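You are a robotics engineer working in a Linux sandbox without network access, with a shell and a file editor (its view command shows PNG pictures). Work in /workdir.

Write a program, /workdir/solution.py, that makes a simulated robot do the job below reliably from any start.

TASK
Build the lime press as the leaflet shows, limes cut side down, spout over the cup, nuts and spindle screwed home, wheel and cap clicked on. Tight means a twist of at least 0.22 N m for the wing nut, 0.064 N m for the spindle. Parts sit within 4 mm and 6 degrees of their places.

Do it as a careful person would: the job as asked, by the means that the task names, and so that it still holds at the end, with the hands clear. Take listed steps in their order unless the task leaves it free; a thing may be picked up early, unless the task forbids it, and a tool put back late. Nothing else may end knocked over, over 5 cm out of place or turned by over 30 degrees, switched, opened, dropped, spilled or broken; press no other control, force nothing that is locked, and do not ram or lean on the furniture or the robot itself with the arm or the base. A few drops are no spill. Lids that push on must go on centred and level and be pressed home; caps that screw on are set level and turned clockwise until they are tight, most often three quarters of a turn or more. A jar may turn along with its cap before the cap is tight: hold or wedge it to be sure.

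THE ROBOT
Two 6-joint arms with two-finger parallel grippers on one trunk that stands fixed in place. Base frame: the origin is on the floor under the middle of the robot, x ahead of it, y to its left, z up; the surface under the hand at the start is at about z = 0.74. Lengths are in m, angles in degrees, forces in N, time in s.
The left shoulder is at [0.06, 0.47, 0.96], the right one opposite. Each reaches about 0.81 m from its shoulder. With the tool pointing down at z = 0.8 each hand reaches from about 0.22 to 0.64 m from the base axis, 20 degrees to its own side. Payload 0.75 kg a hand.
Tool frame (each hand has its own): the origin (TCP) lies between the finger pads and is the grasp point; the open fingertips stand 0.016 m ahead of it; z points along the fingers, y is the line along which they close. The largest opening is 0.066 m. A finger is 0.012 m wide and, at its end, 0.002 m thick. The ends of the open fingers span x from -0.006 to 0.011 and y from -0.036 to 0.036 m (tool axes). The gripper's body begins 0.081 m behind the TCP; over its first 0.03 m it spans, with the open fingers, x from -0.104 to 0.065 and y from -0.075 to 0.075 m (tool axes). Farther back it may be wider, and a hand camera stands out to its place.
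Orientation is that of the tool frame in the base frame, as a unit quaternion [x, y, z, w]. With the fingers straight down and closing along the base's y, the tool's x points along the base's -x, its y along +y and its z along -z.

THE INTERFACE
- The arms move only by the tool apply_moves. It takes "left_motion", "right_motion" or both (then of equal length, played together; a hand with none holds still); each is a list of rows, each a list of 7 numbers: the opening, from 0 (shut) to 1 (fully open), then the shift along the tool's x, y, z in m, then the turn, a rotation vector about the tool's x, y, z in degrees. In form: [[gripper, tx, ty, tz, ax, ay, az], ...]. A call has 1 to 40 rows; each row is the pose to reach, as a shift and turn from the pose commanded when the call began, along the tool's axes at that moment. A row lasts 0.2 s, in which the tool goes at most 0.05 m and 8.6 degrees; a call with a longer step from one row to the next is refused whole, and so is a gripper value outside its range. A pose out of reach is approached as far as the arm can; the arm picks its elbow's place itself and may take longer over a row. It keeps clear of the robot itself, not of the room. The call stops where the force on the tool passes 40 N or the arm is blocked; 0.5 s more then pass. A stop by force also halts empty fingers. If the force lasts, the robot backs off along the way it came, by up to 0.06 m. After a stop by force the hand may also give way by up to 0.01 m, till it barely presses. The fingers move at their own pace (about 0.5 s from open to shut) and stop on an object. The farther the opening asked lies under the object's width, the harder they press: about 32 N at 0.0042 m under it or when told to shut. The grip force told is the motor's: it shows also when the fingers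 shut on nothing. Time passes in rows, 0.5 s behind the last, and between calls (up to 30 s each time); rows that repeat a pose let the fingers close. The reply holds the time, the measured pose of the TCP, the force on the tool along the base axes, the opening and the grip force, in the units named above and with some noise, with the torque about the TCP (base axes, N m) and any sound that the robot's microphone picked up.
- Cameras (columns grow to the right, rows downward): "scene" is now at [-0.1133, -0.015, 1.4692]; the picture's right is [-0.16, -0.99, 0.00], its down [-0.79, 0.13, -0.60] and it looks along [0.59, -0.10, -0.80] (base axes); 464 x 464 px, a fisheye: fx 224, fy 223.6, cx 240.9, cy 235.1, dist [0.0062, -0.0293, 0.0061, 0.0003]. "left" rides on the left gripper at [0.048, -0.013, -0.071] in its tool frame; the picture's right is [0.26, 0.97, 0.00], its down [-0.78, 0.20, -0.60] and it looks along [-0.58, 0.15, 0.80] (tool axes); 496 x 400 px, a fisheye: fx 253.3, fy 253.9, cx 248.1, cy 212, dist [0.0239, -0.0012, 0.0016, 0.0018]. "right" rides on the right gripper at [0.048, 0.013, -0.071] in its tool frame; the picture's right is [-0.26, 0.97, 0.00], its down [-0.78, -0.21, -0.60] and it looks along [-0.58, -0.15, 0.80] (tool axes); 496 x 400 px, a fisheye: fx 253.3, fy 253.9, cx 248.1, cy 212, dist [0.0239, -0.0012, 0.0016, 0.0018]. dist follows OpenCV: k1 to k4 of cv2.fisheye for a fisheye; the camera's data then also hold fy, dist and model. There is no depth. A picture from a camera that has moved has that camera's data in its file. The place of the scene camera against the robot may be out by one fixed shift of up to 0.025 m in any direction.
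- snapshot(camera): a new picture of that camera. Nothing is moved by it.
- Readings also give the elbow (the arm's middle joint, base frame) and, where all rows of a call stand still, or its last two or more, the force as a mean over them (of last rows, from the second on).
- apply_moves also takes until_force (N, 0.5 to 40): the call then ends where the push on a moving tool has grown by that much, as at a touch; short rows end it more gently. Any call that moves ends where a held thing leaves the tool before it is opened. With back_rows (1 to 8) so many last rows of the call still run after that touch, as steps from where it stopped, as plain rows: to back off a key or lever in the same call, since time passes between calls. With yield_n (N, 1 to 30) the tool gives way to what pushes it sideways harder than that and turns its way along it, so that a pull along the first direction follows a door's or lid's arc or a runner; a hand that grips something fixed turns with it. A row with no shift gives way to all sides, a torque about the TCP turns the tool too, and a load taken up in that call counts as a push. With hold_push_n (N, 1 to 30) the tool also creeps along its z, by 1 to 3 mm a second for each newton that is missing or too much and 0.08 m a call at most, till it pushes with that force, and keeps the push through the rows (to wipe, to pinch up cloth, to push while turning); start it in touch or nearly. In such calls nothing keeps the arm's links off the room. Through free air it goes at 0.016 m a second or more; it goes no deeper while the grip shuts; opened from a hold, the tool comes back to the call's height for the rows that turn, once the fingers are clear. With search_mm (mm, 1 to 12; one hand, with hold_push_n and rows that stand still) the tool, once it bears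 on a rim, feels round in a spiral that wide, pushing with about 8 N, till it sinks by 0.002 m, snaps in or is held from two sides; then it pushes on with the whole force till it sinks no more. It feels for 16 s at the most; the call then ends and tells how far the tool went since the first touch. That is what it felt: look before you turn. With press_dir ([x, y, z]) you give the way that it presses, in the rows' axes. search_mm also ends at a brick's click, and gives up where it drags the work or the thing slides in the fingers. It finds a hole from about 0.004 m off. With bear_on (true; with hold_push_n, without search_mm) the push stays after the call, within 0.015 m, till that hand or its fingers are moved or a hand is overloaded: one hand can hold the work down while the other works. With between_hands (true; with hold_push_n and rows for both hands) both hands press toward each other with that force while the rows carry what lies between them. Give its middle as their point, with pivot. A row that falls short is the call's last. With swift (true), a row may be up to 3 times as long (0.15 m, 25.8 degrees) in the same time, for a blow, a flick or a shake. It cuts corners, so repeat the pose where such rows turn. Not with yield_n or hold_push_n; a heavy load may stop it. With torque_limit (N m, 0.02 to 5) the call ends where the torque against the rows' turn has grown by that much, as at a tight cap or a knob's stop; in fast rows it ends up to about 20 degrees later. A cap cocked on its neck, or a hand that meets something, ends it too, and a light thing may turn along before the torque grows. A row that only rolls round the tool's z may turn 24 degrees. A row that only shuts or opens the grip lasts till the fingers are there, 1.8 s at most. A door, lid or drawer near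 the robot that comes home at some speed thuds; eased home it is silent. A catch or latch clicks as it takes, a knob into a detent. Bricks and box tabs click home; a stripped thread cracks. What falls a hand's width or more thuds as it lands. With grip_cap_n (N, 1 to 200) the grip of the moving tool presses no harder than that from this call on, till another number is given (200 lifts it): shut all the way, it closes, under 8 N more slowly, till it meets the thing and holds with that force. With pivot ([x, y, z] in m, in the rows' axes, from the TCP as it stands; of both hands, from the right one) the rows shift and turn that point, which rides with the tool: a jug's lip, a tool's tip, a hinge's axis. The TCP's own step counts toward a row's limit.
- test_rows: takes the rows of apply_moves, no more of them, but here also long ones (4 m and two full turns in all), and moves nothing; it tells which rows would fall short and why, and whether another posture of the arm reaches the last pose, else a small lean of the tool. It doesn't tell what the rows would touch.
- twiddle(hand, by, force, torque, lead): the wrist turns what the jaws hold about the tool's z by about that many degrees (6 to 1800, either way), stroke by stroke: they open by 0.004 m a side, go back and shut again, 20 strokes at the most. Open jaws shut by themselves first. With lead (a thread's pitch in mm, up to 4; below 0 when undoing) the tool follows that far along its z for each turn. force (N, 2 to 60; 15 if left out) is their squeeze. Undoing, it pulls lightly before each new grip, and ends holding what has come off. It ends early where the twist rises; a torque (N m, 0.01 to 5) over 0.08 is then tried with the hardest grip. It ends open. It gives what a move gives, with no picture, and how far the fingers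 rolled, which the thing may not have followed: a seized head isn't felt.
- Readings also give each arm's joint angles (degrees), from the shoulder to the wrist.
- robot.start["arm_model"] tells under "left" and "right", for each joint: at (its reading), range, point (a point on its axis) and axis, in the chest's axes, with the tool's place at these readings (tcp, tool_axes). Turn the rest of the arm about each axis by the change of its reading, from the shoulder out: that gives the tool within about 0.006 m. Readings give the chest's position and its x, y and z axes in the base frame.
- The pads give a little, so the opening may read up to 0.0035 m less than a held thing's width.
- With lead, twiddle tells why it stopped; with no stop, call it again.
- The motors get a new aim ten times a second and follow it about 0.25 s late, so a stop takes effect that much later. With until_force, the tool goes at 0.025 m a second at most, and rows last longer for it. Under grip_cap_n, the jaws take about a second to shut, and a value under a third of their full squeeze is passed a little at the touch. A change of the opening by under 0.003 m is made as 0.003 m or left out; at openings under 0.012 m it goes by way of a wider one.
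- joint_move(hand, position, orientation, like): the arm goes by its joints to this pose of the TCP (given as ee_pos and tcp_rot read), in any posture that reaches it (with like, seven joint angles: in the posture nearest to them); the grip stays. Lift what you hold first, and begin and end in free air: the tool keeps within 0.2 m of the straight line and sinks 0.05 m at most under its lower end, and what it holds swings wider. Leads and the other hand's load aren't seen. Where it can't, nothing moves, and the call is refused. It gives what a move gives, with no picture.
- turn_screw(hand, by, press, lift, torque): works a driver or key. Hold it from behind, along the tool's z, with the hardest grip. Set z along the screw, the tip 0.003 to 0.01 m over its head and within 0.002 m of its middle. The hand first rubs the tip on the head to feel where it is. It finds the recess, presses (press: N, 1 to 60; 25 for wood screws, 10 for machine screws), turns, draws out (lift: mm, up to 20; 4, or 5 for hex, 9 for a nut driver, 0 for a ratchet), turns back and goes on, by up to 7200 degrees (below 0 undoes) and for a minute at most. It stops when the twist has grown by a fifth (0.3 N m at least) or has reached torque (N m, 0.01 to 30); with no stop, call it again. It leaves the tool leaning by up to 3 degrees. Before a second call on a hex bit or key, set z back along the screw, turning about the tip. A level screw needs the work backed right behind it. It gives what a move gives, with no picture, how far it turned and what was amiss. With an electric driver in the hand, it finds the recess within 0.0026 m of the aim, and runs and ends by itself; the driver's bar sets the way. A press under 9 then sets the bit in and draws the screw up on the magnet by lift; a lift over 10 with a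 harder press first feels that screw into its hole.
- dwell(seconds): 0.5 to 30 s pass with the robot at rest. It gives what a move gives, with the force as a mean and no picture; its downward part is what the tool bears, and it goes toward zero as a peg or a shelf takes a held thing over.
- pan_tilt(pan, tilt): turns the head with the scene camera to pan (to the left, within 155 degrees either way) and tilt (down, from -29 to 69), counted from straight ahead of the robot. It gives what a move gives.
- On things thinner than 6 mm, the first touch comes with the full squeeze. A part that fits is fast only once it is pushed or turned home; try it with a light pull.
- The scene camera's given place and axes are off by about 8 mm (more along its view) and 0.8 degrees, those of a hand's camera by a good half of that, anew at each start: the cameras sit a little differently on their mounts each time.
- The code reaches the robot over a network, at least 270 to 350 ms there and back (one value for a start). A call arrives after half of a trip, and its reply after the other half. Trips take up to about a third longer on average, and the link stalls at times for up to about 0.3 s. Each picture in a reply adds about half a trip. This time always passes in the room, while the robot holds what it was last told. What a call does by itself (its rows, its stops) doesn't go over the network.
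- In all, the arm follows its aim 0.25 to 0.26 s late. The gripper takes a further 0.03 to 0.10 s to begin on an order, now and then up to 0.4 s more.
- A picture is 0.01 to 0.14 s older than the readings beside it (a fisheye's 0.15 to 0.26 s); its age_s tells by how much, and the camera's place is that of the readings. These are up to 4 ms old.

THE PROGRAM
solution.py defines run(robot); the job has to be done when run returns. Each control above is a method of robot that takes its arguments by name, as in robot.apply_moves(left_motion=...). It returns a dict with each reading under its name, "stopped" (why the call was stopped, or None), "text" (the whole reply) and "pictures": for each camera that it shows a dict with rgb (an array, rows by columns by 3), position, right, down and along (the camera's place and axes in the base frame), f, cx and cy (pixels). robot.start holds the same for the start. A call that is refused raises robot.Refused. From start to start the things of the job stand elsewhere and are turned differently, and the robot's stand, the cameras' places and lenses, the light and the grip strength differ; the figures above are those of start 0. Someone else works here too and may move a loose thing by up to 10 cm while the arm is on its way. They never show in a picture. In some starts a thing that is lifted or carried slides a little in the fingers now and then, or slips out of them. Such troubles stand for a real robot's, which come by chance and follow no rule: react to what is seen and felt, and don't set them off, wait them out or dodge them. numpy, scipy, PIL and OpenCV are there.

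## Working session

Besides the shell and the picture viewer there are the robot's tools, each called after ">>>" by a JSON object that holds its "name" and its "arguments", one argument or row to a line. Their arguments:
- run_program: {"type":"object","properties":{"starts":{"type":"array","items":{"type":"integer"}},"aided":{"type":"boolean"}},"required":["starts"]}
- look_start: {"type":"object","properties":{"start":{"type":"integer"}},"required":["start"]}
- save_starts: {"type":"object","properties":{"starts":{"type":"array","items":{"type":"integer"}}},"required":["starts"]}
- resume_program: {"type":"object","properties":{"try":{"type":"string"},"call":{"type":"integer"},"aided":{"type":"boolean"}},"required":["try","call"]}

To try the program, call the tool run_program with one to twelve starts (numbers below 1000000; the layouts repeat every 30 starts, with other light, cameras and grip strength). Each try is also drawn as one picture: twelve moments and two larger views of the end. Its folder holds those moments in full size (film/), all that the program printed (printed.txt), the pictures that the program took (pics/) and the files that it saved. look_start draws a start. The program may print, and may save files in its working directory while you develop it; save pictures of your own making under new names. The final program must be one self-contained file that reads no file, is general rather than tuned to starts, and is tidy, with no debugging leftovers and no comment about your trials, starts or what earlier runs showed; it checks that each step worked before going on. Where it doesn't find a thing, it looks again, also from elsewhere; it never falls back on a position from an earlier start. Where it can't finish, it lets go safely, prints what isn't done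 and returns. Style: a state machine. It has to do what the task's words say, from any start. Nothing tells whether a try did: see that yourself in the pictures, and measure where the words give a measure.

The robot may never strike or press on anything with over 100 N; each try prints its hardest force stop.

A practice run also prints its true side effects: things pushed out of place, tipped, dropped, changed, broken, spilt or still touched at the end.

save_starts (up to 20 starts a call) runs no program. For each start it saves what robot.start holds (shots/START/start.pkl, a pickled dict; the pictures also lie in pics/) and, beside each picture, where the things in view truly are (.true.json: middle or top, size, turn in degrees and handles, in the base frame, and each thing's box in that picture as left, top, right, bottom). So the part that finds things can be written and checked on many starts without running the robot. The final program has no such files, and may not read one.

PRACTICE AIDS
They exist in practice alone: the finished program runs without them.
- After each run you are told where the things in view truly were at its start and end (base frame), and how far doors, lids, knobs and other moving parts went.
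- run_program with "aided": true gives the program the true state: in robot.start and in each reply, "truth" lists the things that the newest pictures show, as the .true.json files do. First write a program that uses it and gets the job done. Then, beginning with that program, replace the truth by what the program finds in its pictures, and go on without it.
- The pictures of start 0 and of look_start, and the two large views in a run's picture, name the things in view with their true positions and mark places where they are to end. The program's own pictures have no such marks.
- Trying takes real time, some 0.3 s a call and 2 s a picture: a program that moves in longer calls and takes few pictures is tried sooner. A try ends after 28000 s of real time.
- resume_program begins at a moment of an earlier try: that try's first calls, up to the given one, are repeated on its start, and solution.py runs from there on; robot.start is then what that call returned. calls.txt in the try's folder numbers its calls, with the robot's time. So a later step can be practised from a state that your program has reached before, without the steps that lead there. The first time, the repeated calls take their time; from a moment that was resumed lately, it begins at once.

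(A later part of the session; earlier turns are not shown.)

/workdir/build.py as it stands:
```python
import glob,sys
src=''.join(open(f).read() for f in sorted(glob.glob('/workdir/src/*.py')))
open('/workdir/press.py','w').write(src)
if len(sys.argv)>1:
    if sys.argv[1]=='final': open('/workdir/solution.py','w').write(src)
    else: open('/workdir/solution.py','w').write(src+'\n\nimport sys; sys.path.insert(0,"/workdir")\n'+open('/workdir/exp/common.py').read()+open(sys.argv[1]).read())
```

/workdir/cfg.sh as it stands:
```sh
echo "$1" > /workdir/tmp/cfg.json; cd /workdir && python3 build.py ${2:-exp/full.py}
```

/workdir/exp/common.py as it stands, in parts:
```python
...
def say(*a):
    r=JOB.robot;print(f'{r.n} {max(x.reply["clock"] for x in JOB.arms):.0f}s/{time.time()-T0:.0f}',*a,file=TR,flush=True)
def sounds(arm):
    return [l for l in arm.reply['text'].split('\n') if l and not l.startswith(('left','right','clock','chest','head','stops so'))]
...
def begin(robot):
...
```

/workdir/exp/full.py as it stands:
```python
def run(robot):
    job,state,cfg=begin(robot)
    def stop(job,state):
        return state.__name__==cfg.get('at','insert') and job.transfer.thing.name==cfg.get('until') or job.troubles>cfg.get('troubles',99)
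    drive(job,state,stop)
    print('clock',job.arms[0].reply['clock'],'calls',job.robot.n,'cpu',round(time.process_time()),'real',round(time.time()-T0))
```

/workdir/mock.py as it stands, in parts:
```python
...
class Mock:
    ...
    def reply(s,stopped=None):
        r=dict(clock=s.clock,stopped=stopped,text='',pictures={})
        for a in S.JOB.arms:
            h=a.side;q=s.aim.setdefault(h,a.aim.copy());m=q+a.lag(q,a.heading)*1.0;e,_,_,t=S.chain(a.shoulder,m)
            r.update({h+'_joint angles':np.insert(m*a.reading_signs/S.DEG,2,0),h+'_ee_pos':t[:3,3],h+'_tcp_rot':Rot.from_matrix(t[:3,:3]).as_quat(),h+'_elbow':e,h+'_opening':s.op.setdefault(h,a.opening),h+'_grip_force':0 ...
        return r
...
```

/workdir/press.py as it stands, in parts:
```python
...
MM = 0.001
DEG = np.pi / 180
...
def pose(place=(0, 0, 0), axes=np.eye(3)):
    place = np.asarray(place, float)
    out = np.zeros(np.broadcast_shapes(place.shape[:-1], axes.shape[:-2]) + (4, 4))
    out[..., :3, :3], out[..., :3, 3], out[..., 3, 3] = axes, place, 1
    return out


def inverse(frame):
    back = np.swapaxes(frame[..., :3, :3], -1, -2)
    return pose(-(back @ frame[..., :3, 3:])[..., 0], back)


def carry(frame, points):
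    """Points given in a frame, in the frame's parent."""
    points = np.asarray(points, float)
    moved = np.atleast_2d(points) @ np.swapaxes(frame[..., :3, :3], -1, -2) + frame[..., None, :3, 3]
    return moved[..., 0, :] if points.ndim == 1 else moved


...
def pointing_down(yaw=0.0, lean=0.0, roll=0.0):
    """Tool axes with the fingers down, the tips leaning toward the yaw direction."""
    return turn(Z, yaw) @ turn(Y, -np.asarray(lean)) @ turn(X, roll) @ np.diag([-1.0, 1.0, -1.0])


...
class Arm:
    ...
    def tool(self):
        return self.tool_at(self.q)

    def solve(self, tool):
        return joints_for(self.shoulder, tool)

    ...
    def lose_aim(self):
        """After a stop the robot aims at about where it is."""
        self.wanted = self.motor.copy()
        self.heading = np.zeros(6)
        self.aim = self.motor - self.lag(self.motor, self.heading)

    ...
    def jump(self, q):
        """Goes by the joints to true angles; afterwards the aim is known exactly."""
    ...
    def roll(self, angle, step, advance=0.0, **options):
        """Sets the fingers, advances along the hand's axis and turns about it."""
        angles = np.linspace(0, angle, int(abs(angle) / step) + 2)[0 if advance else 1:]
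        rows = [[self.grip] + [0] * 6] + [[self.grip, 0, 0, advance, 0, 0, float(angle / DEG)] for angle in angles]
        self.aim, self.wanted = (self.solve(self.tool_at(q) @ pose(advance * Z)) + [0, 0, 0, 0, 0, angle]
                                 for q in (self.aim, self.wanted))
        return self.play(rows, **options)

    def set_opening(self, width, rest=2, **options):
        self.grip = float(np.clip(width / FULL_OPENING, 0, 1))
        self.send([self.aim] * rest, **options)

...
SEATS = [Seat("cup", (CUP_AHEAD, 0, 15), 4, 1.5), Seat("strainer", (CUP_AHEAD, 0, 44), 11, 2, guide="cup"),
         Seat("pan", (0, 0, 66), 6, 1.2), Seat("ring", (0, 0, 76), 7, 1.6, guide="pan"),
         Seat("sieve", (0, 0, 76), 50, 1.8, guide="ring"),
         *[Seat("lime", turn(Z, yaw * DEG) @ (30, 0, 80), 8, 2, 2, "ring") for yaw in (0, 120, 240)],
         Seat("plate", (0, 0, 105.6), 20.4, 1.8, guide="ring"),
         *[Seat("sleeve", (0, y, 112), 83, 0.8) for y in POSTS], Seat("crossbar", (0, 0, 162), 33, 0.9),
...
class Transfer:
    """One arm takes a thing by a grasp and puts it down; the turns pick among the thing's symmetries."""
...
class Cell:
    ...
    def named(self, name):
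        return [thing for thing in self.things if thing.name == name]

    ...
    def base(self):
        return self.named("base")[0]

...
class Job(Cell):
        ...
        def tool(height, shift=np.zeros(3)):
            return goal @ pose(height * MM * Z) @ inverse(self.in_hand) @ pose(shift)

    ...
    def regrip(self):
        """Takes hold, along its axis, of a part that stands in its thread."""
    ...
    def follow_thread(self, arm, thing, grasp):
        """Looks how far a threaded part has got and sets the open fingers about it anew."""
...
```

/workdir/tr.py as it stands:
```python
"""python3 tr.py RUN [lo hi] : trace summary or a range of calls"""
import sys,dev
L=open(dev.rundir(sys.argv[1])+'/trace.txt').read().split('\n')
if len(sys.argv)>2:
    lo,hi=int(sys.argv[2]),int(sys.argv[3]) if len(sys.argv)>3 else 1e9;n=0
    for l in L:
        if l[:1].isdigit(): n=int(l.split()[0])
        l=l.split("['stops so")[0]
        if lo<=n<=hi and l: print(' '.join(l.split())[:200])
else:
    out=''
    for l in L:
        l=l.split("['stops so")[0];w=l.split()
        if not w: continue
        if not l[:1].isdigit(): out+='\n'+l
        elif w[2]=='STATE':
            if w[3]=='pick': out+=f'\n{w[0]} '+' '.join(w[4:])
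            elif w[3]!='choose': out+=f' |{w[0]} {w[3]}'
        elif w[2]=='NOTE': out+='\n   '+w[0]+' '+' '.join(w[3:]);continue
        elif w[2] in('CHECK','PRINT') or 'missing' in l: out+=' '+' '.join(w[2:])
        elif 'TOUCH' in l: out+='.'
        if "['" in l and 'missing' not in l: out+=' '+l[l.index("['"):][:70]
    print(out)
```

View /workdir/tmp/a.png

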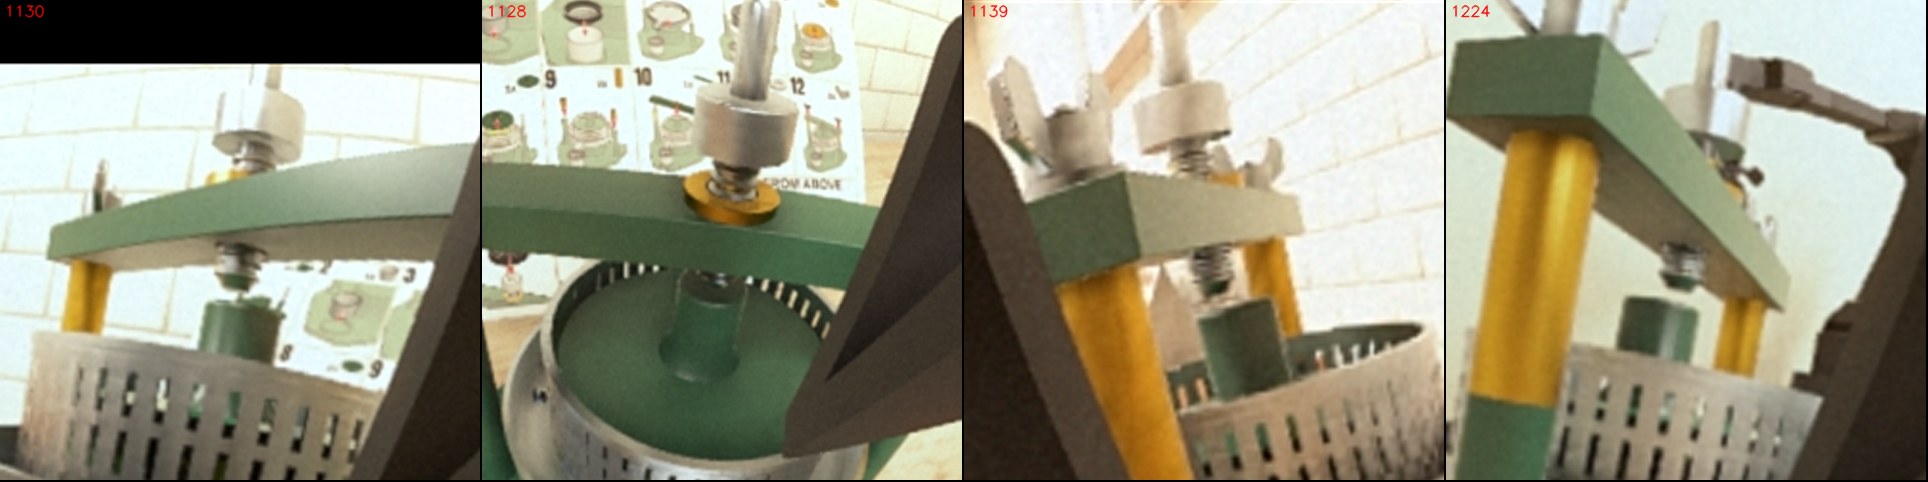

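```bash
cd /workdir && cat > exp/x3.py <<'E'
def height(job):
    return carry(inverse(job.base.frame),job.transfer.thing.frame[:3,3])[2]*1e3
def run(robot):
    job,state,cfg=begin(robot)
    arm=job.arms[0];thing=job.named('spindle')[0];seat=SEATS[-3]
    if 'clock' in robot.start:
        arm.lose_aim();arm.jump(arm.solve(pose((.44,.23,1.04),pointing_down())))
    job.transfer=Transfer(arm,thing,None,None,None,seat,None)
    job.regrip();job.held=None;say('NOTE h',height(job))
    def steps(n,d):
        for k in range(n):
            arm.roll(d*DEG,4*DEG,advance=d/360*4*MM);m=arm.reply['left_moment'][2];say('NOTE',f'q6 {arm.motor[5]/DEG:.1f} lag {(arm.aim-arm.motor)[5]/DEG:.2f} Mz {m:.2f} Fz {arm.force[2]:.1f} z {arm.tool[2,3]*1e3-740:.1f}',sounds(arm))
    steps(10,3);steps(16,10)
    arm.set_opening(.042);job.follow_thread(arm,thing,job.transfer.grasp);say('NOTE h',height(job))
E
bash cfg.sh '{"resume":["027",1114],"state":"choose"}' exp/x3.py && timeout 300 python3 mock.py 2>&1| tail -5
```

```text
(no output)
```

>>> {"name": "resume_program", "arguments": {
  "try": "027_start0",
  "call": 1114
}}

```text
start 0: the program ran to its end; ended at 2366 s after 38 calls; force stops 0; side effects: none; picture: runs/028_start0/film.png
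truly, at the start (base frame, m): screw press base middle [0.397, 0.083, 0.837], turned -88.0 degrees; juice cup middle [0.22, -0.076, 0.76], turned 32.0 degrees; pip strainer middle [0.262, 0.252, 0.751], turned -103.0 degrees; juice pan middle [0.433, 0.302, 0.754], turned -85.0 degrees; slotted press ring middle [0.464, 0.468, 0.765], turned 86.0 degrees; brass sieve middle [0.311, 0.543, 0.752], turned -69.0 degrees; lime half middle [0.226, 0.108, 0.753], turned 24.0 degrees; lime half middle [0.223, -0.21, 0.761], turned 65.0 degrees; lime half middle [0.446, -0.39, 0.753], turned 23.0 degrees; press plate middle [0.237, 0.391, 0.759], turned -97.0 degrees; crossbar middle [0.365, -0.211, 0.75], turned -90.0 degrees; brass sleeve middle [0.54, 0.011, 0.765], turned 100.0 degrees; washer middle [0.447, -0.22, 0.757], turned -90.0 degrees; brass sleeve middle [0.316, -0.175, 0.765], turned 30.0 degrees; washer middle [0.447, -0.26, 0.757], turned -90.0 degrees; wing nut middle [0.369, -0.455, 0.748], turned -150.0 degrees
truly, at the end (base frame, m): screw press base middle [0.427, 0.213, 0.837], turned -122.0 degrees; juice cup middle [0.369, 0.25, 0.774], turned -5.0 degrees; pip strainer middle [0.37, 0.251, 0.794], turned -90.0 degrees; juice pan middle [0.451, 0.199, 0.82], turned -122.0 degrees; slotted press ring middle [0.465, 0.189, 0.841], turned 3.0 degrees; brass sieve middle [0.462, 0.19, 0.828], turned -160.0 degrees; lime half middle [0.462, 0.161, 0.833], turned 128.0 degrees; press plate middle [0.467, 0.189, 0.865], turned -98.0 degrees; crossbar middle [0.463, 0.192, 0.912], turned 58.0 degrees; washer middle [0.512, 0.271, 0.919], turned -83.0 degrees; washer middle [0.413, 0.111, 0.919], turned -20.0 degrees; wing nut middle [0.413, 0.111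, 0.932], turned -130.0 degrees; wing nut middle [0.512, 0.271, 0.932], turned 22.0 degrees; spindle middle [0.463, 0.192, 0.932], turned 153.0 degrees; hand wheel middle [0.229, -0.385, 0.748], turned 62.0 degrees; end cap middle [0.363, -0.07, 0.749], turned -89.0 degrees
```

```bash
cd /workdir; python3 tr.py 028; python3 tr.py 028 1114 1128 | cut -c1-150
```

```text
.
   1123 h 147.5592362795245
   1124 q6 -86.1 lag 1.06 Mz 0.16 Fz -0.3 z 214.8 []
   1125 q6 -82.9 lag 0.86 Mz 0.11 Fz -0.5 z 214.7 []
   1126 q6 -81.4 lag 2.36 Mz 0.35 Fz -0.4 z 214.7 []
   1127 q6 -78.0 lag 1.96 Mz 0.28 Fz -0.5 z 214.8 []
   1128 q6 -74.8 lag 1.74 Mz 0.24 Fz 0.1 z 214.8 []
   1129 q6 -71.9 lag 1.86 Mz 0.30 Fz -0.6 z 214.7 []
   1130 q6 -69.4 lag 2.36 Mz 0.35 Fz 0.2 z 214.6 []
   1131 q6 -66.9 lag 2.85 Mz 0.41 Fz 0.4 z 214.8 []
   1132 q6 -63.6 lag 2.56 Mz 0.42 Fz -1.0 z 214.8 []
   1133 q6 -60.3 lag 2.25 Mz 0.30 Fz 0.3 z 214.7 []
   1134 q6 -50.3 lag 2.27 Mz 0.38 Fz 1.7 z 214.7 []
   1135 q6 -40.0 lag 1.88 Mz 0.29 Fz 0.4 z 214.7 []
   1136 q6 -30.7 lag 2.67 Mz 0.41 Fz 2.0 z 214.7 []
   1137 q6 -19.8 lag 1.76 Mz 0.30 Fz 1.2 z 214.6 []
   1138 q6 -10.3 lag 2.24 Mz 0.32 Fz 2.7 z 214.5 []
   1139 q6 0.2 lag 1.72 Mz 0.35 Fz 2.9 z 214.2 []
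   1140 q6 9.9 lag 2.03 Mz 0.35 Fz 1.0 z 214.4 []
   1141 q6 19.7 lag 2.25 Mz 0.34 Fz 3.1 z 214.1 []
   1142 q6 30.0 lag 1.93 Mz 0.35 Fz 1.9 z 213.9 []
   1143 q6 39.5 lag 2.46 Mz 0.39 Fz 5.0 z 213.8 []
   1144 q6 50.7 lag 1.22 Mz 0.20 Fz -0.7 z 213.7 []
   1145 q6 59.1 lag 2.88 Mz 0.47 Fz 4.4 z 213.6 []
   1146 q6 70.1 lag 1.85 Mz 0.25 Fz 5.0 z 213.5 []
   1147 q6 79.5 lag 2.45 Mz 0.41 Fz 5.1 z 213.3 []
   1148 q6 90.1 lag 1.82 Mz 0.35 Fz 2.6 z 213.1 []
   1149 q6 99.6 lag 2.34 Mz 0.32 Fz 8.4 z 212.9 []
   1152 h 146.71755639192708
1116 2308s/422 l 10 [ 442.5 215.4 1016.6] err [ 0.1 1.3 -7.4] [0.5 0.1 0.2] F [ 8.3 -4.5 4.3] op65.6
1117 2308s/423 fit spindle [1117] 0.45 [ 0.1 -0.9 0.3] [ 0. -0. 0.] 0.1s
1118 2311s/425 l 3 [ 467.2 196.7 1001.6] err [ 1.1 -0.6 -3.9] [0.6 0.1 0.2] F [-9.8 5.6 -3.9] op41.8
1119 2311s/426 fit spindle [1117, 1119] 0.45 [ 0.2 0.3 -0.4] [-0. -0. -0.] 0.1s
1120 2313s/427 l 3 [466.9 196.7 997.6] err [ 0.6 -0.6 -0.8] [ 0.4 -0. 0.2] F [0.3 0.7 2.8] op41.8
1121 2316s/428 l 10 [466.9 196.7 958.6] err [-0.1 1.2 0.1] [ 0.2 -0.1 0.1] F [-0.4 0.8 1.9] op41.8
1122 2318s/429 l 3 TOUCH [466.9 196.7 954.6] err [-0.3 0.7 -0.2] [-0.2 -0. -0.1] F [-5. 2.3 -0.3] op41.8
1123 2319s/431 l open 0.0 -> 26.9 sq32 moved [-0. -0.3 -0. ]
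1123 2319s/431 NOTE h 147.5592362795245
1124 2321s/435 roll 3@4 q6 -88->-86 z214.8 Mz0.16 Fz-0.3 op26.9
1124 2321s/435 NOTE q6 -86.1 lag 1.06 Mz 0.16 Fz -0.3 z 214.8 []
1125 2322s/437 roll 3@4 q6 -86->-83 z214.7 Mz0.11 Fz-0.5 op26.9
1125 2322s/437 NOTE q6 -82.9 lag 0.86 Mz 0.11 Fz -0.5 z 214.7 []
1126 2324s/440 roll 3@4 q6 -83->-81 z214.7 Mz0.35 Fz-0.4 op26.9
1126 2324s/440 NOTE q6 -81.4 lag 2.36 Mz 0.35 Fz -0.4 z 214.7 []
1127 2325s/443 roll 3@4 q6 -81->-78 z214.8 Mz0.28 Fz-0.5 op26.9
1127 2325s/443 NOTE q6 -78.0 lag 1.96 Mz 0.28 Fz -0.5 z 214.8 []
1128 2326s/446 roll 3@4 q6 -78->-75 z214.8 Mz0.24 Fz0.1 op26.9
1128 2326s/446 NOTE q6 -74.8 lag 1.74 Mz 0.24 Fz 0.1 z 214.8 []
```

```bash
cd /workdir && ls && wc -l src/*.py && cat src/80_job.py
```

```text
__pycache__
ba.py
build.py
calall.py
cam.py
cfg.sh
crops.py
det.py
detall.sh
dev.py
dry.py
ed.py
exp
fing.py
fit1.py
fitview.py
mock.py
mont.py
mos.py
off.py
par.sh
param.py
pf.py
pics
press.py
prof.py
runs
shots
showdet.py
solution.py
src
start0
tmp
tr.py
up.py
   120 src/00_head.py
   211 src/10_arm.py
   115 src/15_shapes.py
    84 src/16_parts.py
   135 src/20_view.py
   118 src/30_calib.py
    93 src/40_fit.py
   242 src/50_find.py
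   123 src/55_grasps.py
   319 src/60_plan.py
   204 src/70_cell.py
   374 src/80_job.py
  2138 total


# ---------------------------------------------------------------- the job, as a state machine

SURVEY = [(0.30, 0.40, 0.96, 0, 0, 0), (0.45, 0.43, 0.87, 35, 0, -20), (0.54, 0.40, 0.96, 0, 12, 0),
          (0.42, 0.36, 0.90, -95, 0, 0), (0.47, 0.24, 1.0, -15, 8, 0), (0.36, 0.27, 0.99, -30, -15, 20),
          (0.30, 0.12, 1.0, -20, 0, 0), (0.36, 0.04, 1.02, -50, 25, 0)]
EVERYTHING = [name for name in KINDS for _ in range(COUNTS.get(name, 1))]
AROUND = np.array([(1, 0, 0), (0, 1, 0), (-0.6, 0, 0), (0, -1, 0)]) * 0.13
HOPS = np.array([(0, 0), (0, 0), (1, 0), (-1, 0), (0, 1), (0, -1), (2, 0), (-2, 0),
                 (1, 1), (-1, -1), (1, -1), (-1, 1)]) * 0.9 * MM


MOST_TROUBLES, MOST_TRIES = 30, 5


class Job(Cell):
    """Each state does one step, checks it and returns the next state."""

    def __init__(self, robot):
        super().__init__(robot)
        self.views, self.leads, self.transfer, self.way = [], [], None, None
        self.troubles, self.tries, self.mishaps, self.doubts = 0, Counter(), Counter(), []

    def run(self):
        state = self.survey
        while state:
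            state = self.step(state)

    def step(self, state):
        try:
            return state()
        except (Failed, self.robot.Refused) as trouble:
            print(f"{state.__name__}: {trouble}")
            self.troubles += 1
            if isinstance(trouble, Lost):
                self.forget(trouble.thing)
            elif self.transfer:
                self.mishaps[self.transfer.arm, self.transfer.grasp] += 1
            return self.recover if self.troubles < MOST_TROUBLES + 4 else self.report

    def recover(self):
        """Gets the hands clear after trouble and puts down what is still held."""
        for arm in self.arms:
            if arm.grip == 0 and not self.held:
                arm.set_opening(arm.opening + 2 * TIGHT_GAP)
            if arm.tool[2, 3] < TABLE + 0.26:
                self.lift(arm, 0.03)
        if not self.held:
            return self.choose
        terrain = self.terrain()
        staging = staging_frames(self.held, self.arms, terrain.maps[0] > 0, self.area)
        self.transfer = plan_put_down(self.transfer, terrain, staging)
        return self.put_down

    def forget(self, thing):
        """Notes where to look for a thing that is gone: at its place, around there, and all over the table."""
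        self.things.remove(thing)
        spot = np.array([*thing.middle[:2], TABLE])
        self.leads = [[spot, spot], spot + AROUND, self.all_over()]

    def all_over(self):
        (x0, y0), (_, y1) = self.area
        return [np.array([x, y, TABLE]) for y in np.linspace(y0 + 0.05, y1 - 0.1, 6) for x in (x0 + 0.07, x0 + 0.28)]

    def search(self):
        """Takes new pictures of the next places where missing things may be."""
        self.views = []
        for spot in self.leads.pop(0):
            self.views += self.look_at(spot, 0.22, 1, [view.frame[:3, 2] for view in self.views[-1:]])
        return self.locate

    def missing(self):
        names = list(EVERYTHING)
        for thing in self.things:
            names.remove(thing.name)
        return names

    def survey(self):
        """Looks the table over with both hand cameras and calibrates the arms by these pictures."""
        for arm in self.arms:
            arm.jump(arm.solve(parking(arm)))
        self.views = []
        for arm in self.arms:
            for x, y, z, yaw, lean, roll in SURVEY:
                if z > 0.98 > arm.tool[2, 3]:
                    self.go(arm, shifted(arm.tool, 0.08 * Z), 0.02, rest=0)
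                axes = pointing_down(yaw * arm.sign * DEG, lean * DEG, roll * arm.sign * DEG)
                self.go(arm, pose((x, y * arm.sign, z), axes), 0.03, rest=3)
                self.views.append(arm.look())
            self.go(arm, parking(arm), 0.03)
        calibrate(self.arms, self.views)
        self.area[0, 0] = table_edge(self.views)
        return self.locate

    def locate(self):
        """Finds what is missing in the latest views and takes a close look at what is doubtful."""
        area = np.array([[self.area[0, 0] - 0.03, WORK_AREA[0, 1]], WORK_AREA[1]])
        found = find(self.missing(), self.views, self.things, area) if self.views else []
        first = not self.things
        self.things += found
        if first and found:
            sideways = np.concatenate([thing.points[:, 1] for thing in found])
            self.area = np.array([[self.area[0, 0], sideways.min()], [0.76, sideways.max() + 0.17]])
            self.leads = [self.all_over()]
        for thing in found:
            if thing.score < 0.3 and thing.name not in (*FIXTURES, "base") and not self.inspect(thing):
                self.things.remove(thing)
        for thing in self.things:
            if thing.seat and "base" in [thing.name for thing in found]:
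                thing.frame = thing.seat.on(self.base)
        return self.choose

    def choose(self):
        """Decides on the next step."""
        self.transfer = None
        seat = next((seat for seat in SEATS if not any(thing.seat is seat for thing in self.things)), None)
        if seat is None or self.troubles > MOST_TROUBLES or self.tries[seat] >= MOST_TRIES:
            return self.finish
        if self.leads and set(self.missing()) - set(FIXTURES):
            return self.search
        loose = [thing for thing in self.named(seat.name) if not thing.seat]
        if not loose or not self.named("base"):
            self.tries[seat] += 2
            self.leads = [self.all_over()]
            return self.search
        if seat is SEATS[0] and not np.isfinite(base_awkwardness(self.base.frame, self.arms[0])):
            if self.way is None:
                self.way = plan_drag(self.base, self.things, self.arms, self.area)
            in_the_way = [thing for thing in self.things
                          if thing.name not in (*FIXTURES, "base") and swept(self.way, thing.points).any()]
            if not in_the_way:
                return self.drag
            return self.plan(in_the_way[0], next(seat for seat in SEATS if seat.name == in_the_way[0].name), False)
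        return self.plan(min(loose, key=lambda thing: length(thing.middle - seat.on(self.base)[:3, 3])), seat, True)

    def plan(self, thing, seat, at_once):
        if thing.name == "pan":
            self.sight_spout(thing)
        terrain = self.terrain(thing)
        taken = (terrain.maps[0] > 0) | (not at_once and swept_cells(self.way))
        staging = staging_frames(thing, self.arms, taken, self.area)
        self.transfer = plan_transfer(thing, seat, self.base, self.arms, terrain, staging, self.mishaps, at_once)
        return self.pick

    def drag(self):
        """Slides the base by its two rods to where the left arm reaches all of it from above."""
        way, self.way, base = self.way, None, self.base
        _, holds = rod_holds(way, self.arms, self.terrain(base))
        if holds is None:
            raise Failed("the rods can't be reached")
        tools = []
        for arm, hold in zip(self.arms, holds):
            arm.grip = 0.5
            self.travel(arm, shifted(base.frame @ hold, 0.05 * Z), alone=arm is self.arms[0])
            self.track_press([arm.look()], freedom(8, 3, 0.7, 2))
            tools.append(base.frame @ hold)
        for arm, tool in zip(self.arms, tools):
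            self.ease(arm, tool, (8, 0), 1.5 * MM)
            arm.set_opening(0)
        stopped = any(abs(arm.opening - 7.6 * MM) > 3 * MM for arm in self.arms)
        steps = slide(way[0], way[-1], 30) @ inverse(way[0])
        steps = np.array([steps[0]] * 4 + [*steps] + [steps[-1]] * 3)
        steps[1:-1, 2, 3] += np.minimum(0.005 * np.minimum(np.arange(1, 36), np.arange(35, 0, -1) * 2), 0.018)
        stopped = stopped or move_both(self.arms, [steps @ tool for tool in tools])
        if not stopped:
            base.frame = way[-1]
        for arm in self.arms:
            arm.set_opening(0.03)
        for arm in self.arms:
            self.go(arm, shifted(arm.tool, 0.05 * Z))
        self.track_press([self.arms[0].look()], freedom(20, 3, 0.7, 8))
        self.park(self.arms[1])
        return self.choose

    def pick(self):
        self.grip()
        self.lift(self.transfer.arm, 0.025, 0.008)
        return self.insert if self.transfer.seat else self.put_down

    def grip(self):
        """Looks at the thing from two places and grips it."""
        arm, thing, grasp = self.transfer.arm, self.transfer.thing, self.transfer.grasp
        hold, planned = self.transfer.start_turn @ grasp.tool, thing.frame
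        tool = planned @ hold
        over = (thing.points[:, 2].max() - carry(tool, FINGER_END * MM * Z)[2] + 0.01) * Z
        terrain, q = self.terrain(thing), arm.solve(tool)[None]
        gap = max(np.linspace(TIGHT_GAP, FINGER_GAP, 4), key=lambda gap: min(
            gap, (terrain.room(arm, q, hand_points(opening_for(grasp, gap)))[0] + 2) * MM))
        arm.grip = 1.0
        self.travel(arm, self.beside(arm, shifted(tool, over), 0.015))
        views = [arm.look()]
        spin = 0.3 if thing.name == "pan" else 8
        if refit(thing, views, self.things, freedom(8, 2, 0.5, spin), freedom(8, 4, 8, spin), upright=True) < SEEN:
            thing.frame = planned
        arm.grip = opening_for(grasp, gap) / FULL_OPENING
        self.go(arm, shifted(tool, over + (thing.frame - planned)[:3, 3] * [1, 1, 0]), rest=3)
        views.append(arm.look())
        if refit(thing, views, self.things, freedom(3, 2.5, 0.5, spin), freedom(4, 4, 6, spin), upright=True) < SEEN:
            thing.frame = planned
            raise Lost(thing)
        tool = thing.frame @ hold
        self.ease(arm, tool, [over[2] / MM - 4], gap - 2.5 * MM, 0.004)
        self.ease(arm, tool, [4], 1.3 * MM, 0.004)
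        self.touch(arm, tool)
        before = arm.tool
        arm.set_opening(0)
        if abs(arm.opening + 1.5 * MM - grasp.width) > 4 * MM or arm.opening < 0.5 * MM:
            raise Failed(f"the {thing.name} isn't gripped")
        self.in_hand = inverse(before) @ thing.frame @ self.transfer.start_turn
        self.in_hand[1, 3] -= carry(self.in_hand, carry(grasp.tool, (PAD_MIDDLE * MM, 0, 0.01)))[1]
        self.held, self.gripped, thing.seat = thing, self.in_hand, None

    def let_go(self, arm, gap, rise):
        """Opens the fingers a little and draws the hand straight up."""
        thing, self.held = self.held, None
        thing.frame = arm.tool @ self.in_hand
        arm.set_opening(min(max(arm.opening, self.transfer.grasp.width) + 2 * gap, FULL_OPENING))
        self.go(arm, shifted(arm.tool, rise * Z), 0.01, rest=3)

    def put_down(self):
        """Sets the held thing on a free place of the table."""
        arm, thing, goal = self.transfer.arm, self.held, self.transfer.goal
        self.travel(arm, shifted(goal @ inverse(self.in_hand), 0.025 * Z))
        self.look_past_held(arm)
        tool = goal @ inverse(self.in_hand)
        self.ease(arm, tool, [6], 3 * MM, 0.005)
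        self.touch(arm, shifted(tool, -1.5 * MM * Z))
        self.let_go(arm, TIGHT_GAP, 0.04)
        thing.frame = goal
        if refit(thing, [arm.look()], self.things, freedom(5, 2, 4, 10)) < SEEN:
            raise Lost(thing)
        return self.choose

    def aim_at_seat(self, arm, views, spread):
        """The frame that the held thing is to get, by fresh fits of it, the press and the part it goes into."""
        seat = self.transfer.seat
        self.track_press(views, spread)
        goal = seat.on(self.base) @ self.transfer.end_turn
        for guide in self.named(seat.guide):
            refit(guide, views, self.besides(self.held), freedom(1.5, 0.7, 0.3, 0.3))
            goal[:2, 3] += (guide.frame - guide.seat.on(self.base))[:2, 3]
        return goal

    def insert(self):
        """Brings the held thing over its seat, lines it up by sight and lowers it in."""
        arm, thing, seat = self.transfer.arm, self.held, self.transfer.seat

        def tool(height, shift=np.zeros(3)):
            return goal @ pose(height * MM * Z) @ inverse(self.in_hand) @ pose(shift)

        self.tries[seat] += 1
        goal = seat.on(self.base) @ self.transfer.end_turn
        self.travel(arm, self.beside(arm, tool(seat.entry + 10), 0.018))
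        views = [self.look_past_held(arm)]
        goal = self.aim_at_seat(arm, views, freedom(8, 4, 0.7, 2))
        probe = max(seat.release, seat.entry - 5)
        for hop in HOPS:
            shift = np.array([*hop, 0])
            self.go(arm, tool(seat.entry + 9), 0.008, rest=3)
            views = [views[0], self.look_past_held(arm)]
            goal = self.aim_at_seat(arm, views, freedom(1.5, 1.5, 0.4, 0.5))
            self.ease(arm, tool(seat.entry, shift), (5.5, 2.5), seat.play * 0.55 * MM)
            self.touch(arm, tool(probe - 1, shift))
            feet = np.zeros((1, 3))
            if thing.name == "crossbar":  # it swings in the fingers instead of stopping the hand
                self.look_past_held(arm)
                feet = np.outer(POSTS, Y) * MM
            if carry(inverse(goal) @ thing.frame, feet)[:, 2].max() / MM < (seat.entry + probe) / 2:
                break
        else:
            raise Failed(f"the {thing.name} doesn't go in")
        if thing.name in (*THREADS, *PUSH_FITS):
            self.bear_down(arm, probe * MM)
            return self.screw if thing.name in THREADS else self.click
        if probe > seat.release:
            self.touch(arm, tool(seat.release - 1, shift), 0.005)
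        self.let_go(arm, RELEASE_GAP if thing.name == "lime" else TIGHT_GAP, (seat.entry - seat.release + 25) * MM)
        return self.check

    def regrip(self):
        """Takes hold, along its axis, of a part that stands in its thread."""
        arm, thing, seat = self.transfer.arm, self.transfer.thing, self.transfer.seat
        if self.held:
            self.let_go(arm, FINGER_GAP, 0.045)
        grasp, turns = GRASPS[thing.name][0], symmetries(thing.name)
        thing.frame[:3, :3] = swung(thing.frame[:3, :3], Z)
        rolls = arm.solve(thing.frame @ turns @ grasp.tool)[:, 5]
        self.transfer = Transfer(arm, thing, grasp, turns[np.abs(rolls + 80 * DEG).argmin()], None, seat, turns[0])
        self.grip()
        return self.screw

    def screw(self):
        """Turns a nut or the spindle down its thread, stroke by stroke, until the twist tells that it is tight."""
        arm, thing, grasp = self.transfer.arm, self.transfer.thing, self.transfer.grasp
        if grasp is not GRASPS[thing.name][0]:
            return self.regrip
        thread, self.held = THREADS[thing.name], None
        for count in range(thread.strokes):
            tight = self.stroke(arm, thread)
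            thing.frame = arm.tool @ self.in_hand
            if tight:
                arm.set_opening(thread.opening)
                self.go(arm, shifted(arm.tool, 0.04 * Z), 0.01, rest=3)
                return self.check
            if abs(arm.opening + 1.5 * MM - grasp.width) > 4 * MM:
                raise Failed(f"the {thing.name} isn't gripped")
            arm.grip = thread.opening / FULL_OPENING
            arm.roll(-thread.sweep, 23 * DEG)
            if count % 3 == 0:
                self.follow_thread(arm, thing, grasp)
        raise Failed(f"the {thing.name} doesn't get tight")

    @staticmethod
    def stroke(arm, thread):
        """Shuts the fingers and turns to the end of the sweep; tells whether the part has become tight."""
        arm.grip, advance = 0, thread.pitch * (thread.sweep / 2 - arm.wanted[5]) / (2 * np.pi)
        while (angle := thread.sweep / 2 - arm.wanted[5]) > 2 * DEG:
            if (arm.roll(angle, 14 * DEG, advance, torque_limit=thread.tight)
                    and arm.roll(28 * DEG, 2 * DEG, torque_limit=1.5 * thread.tight)):
                return True
            advance = 0.0
        return False

    def follow_thread(self, arm, thing, grasp):
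        """Looks how far a threaded part has got and sets the open fingers about it anew."""
        views = [arm.look()]
        self.track_press(views, freedom(2, 1.5, 0.4, 0.5))
        thing.frame[:2, 3] = self.transfer.seat.on(self.base)[:2, 3]
        if refit(thing, views, self.things, freedom(1, 3, 0.5, 8), upright=True) < SEEN:
            raise Failed(f"the {thing.name} isn't on its thread")
        tools = thing.frame @ symmetries(thing.name) @ grasp.tool
        tool = tools[(tools[:, :3, 0] @ arm.tool[:3, 0]).argmax()]
        self.go(arm, pose(tool[:3, 3], swung(tool[:3, :3], -Z)), 0.002, rest=1)
        self.in_hand = inverse(arm.tool) @ thing.frame

    def check(self):
        """Looks whether the thing sits in its seat."""
        arm, thing, seat = self.transfer.arm, self.transfer.thing, self.transfer.seat
        arm.set_opening(FULL_OPENING)
        if thing.name == "pan":
            views = self.sight_spout(thing)
        else:
            views = [arm.look()]
            self.travel(arm, self.beside(arm, arm.tool, 0.005))
            views.append(arm.look())
        self.track_press(views, freedom(3, 2, 0.5, 1))
        goal = seat.on(self.base) @ self.transfer.end_turn
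        if thing.name in THREADS:
            goal[:3, :3] = swung(thing.frame[:3, :3], goal[:3, 2])
        if thing.name != "pan":
            thing.frame = goal
        if refit(thing, views, self.things, freedom(2, 1.2, 0.7, 1), freedom(5, 6, 6, 3), upright=True) < SEEN:
            raise Lost(thing)
        off = inverse(goal) @ thing.frame
        miss = length(off[:3, 3] * [1, 1, 0.5 if thing.name == "lime" else 1]) / (3 * MM)
        miss = max(miss, length(rotation_vector(off[:3, :3]) * [1, 1, thing.name != "nut"]) / (4.5 * DEG))
        if miss < 1 or miss < 2 and self.tries[seat] > 2:
            thing.seat = seat
            self.doubts += [f"the {thing.name} may sit a little off its place"] * bool(miss >= 1)
        return self.choose

    def finish(self):
        for arm in self.arms:
            self.park(arm)
        return self.report

    def report(self):
        undone = [seat.name for seat in SEATS if not any(thing.seat is seat for thing in self.things)]
        print(*([f"not done: {', '.join(undone)}"] if undone else ["the press is built"]), *self.doubts, sep="; ")


def run(robot):
    Job(robot).run()
```

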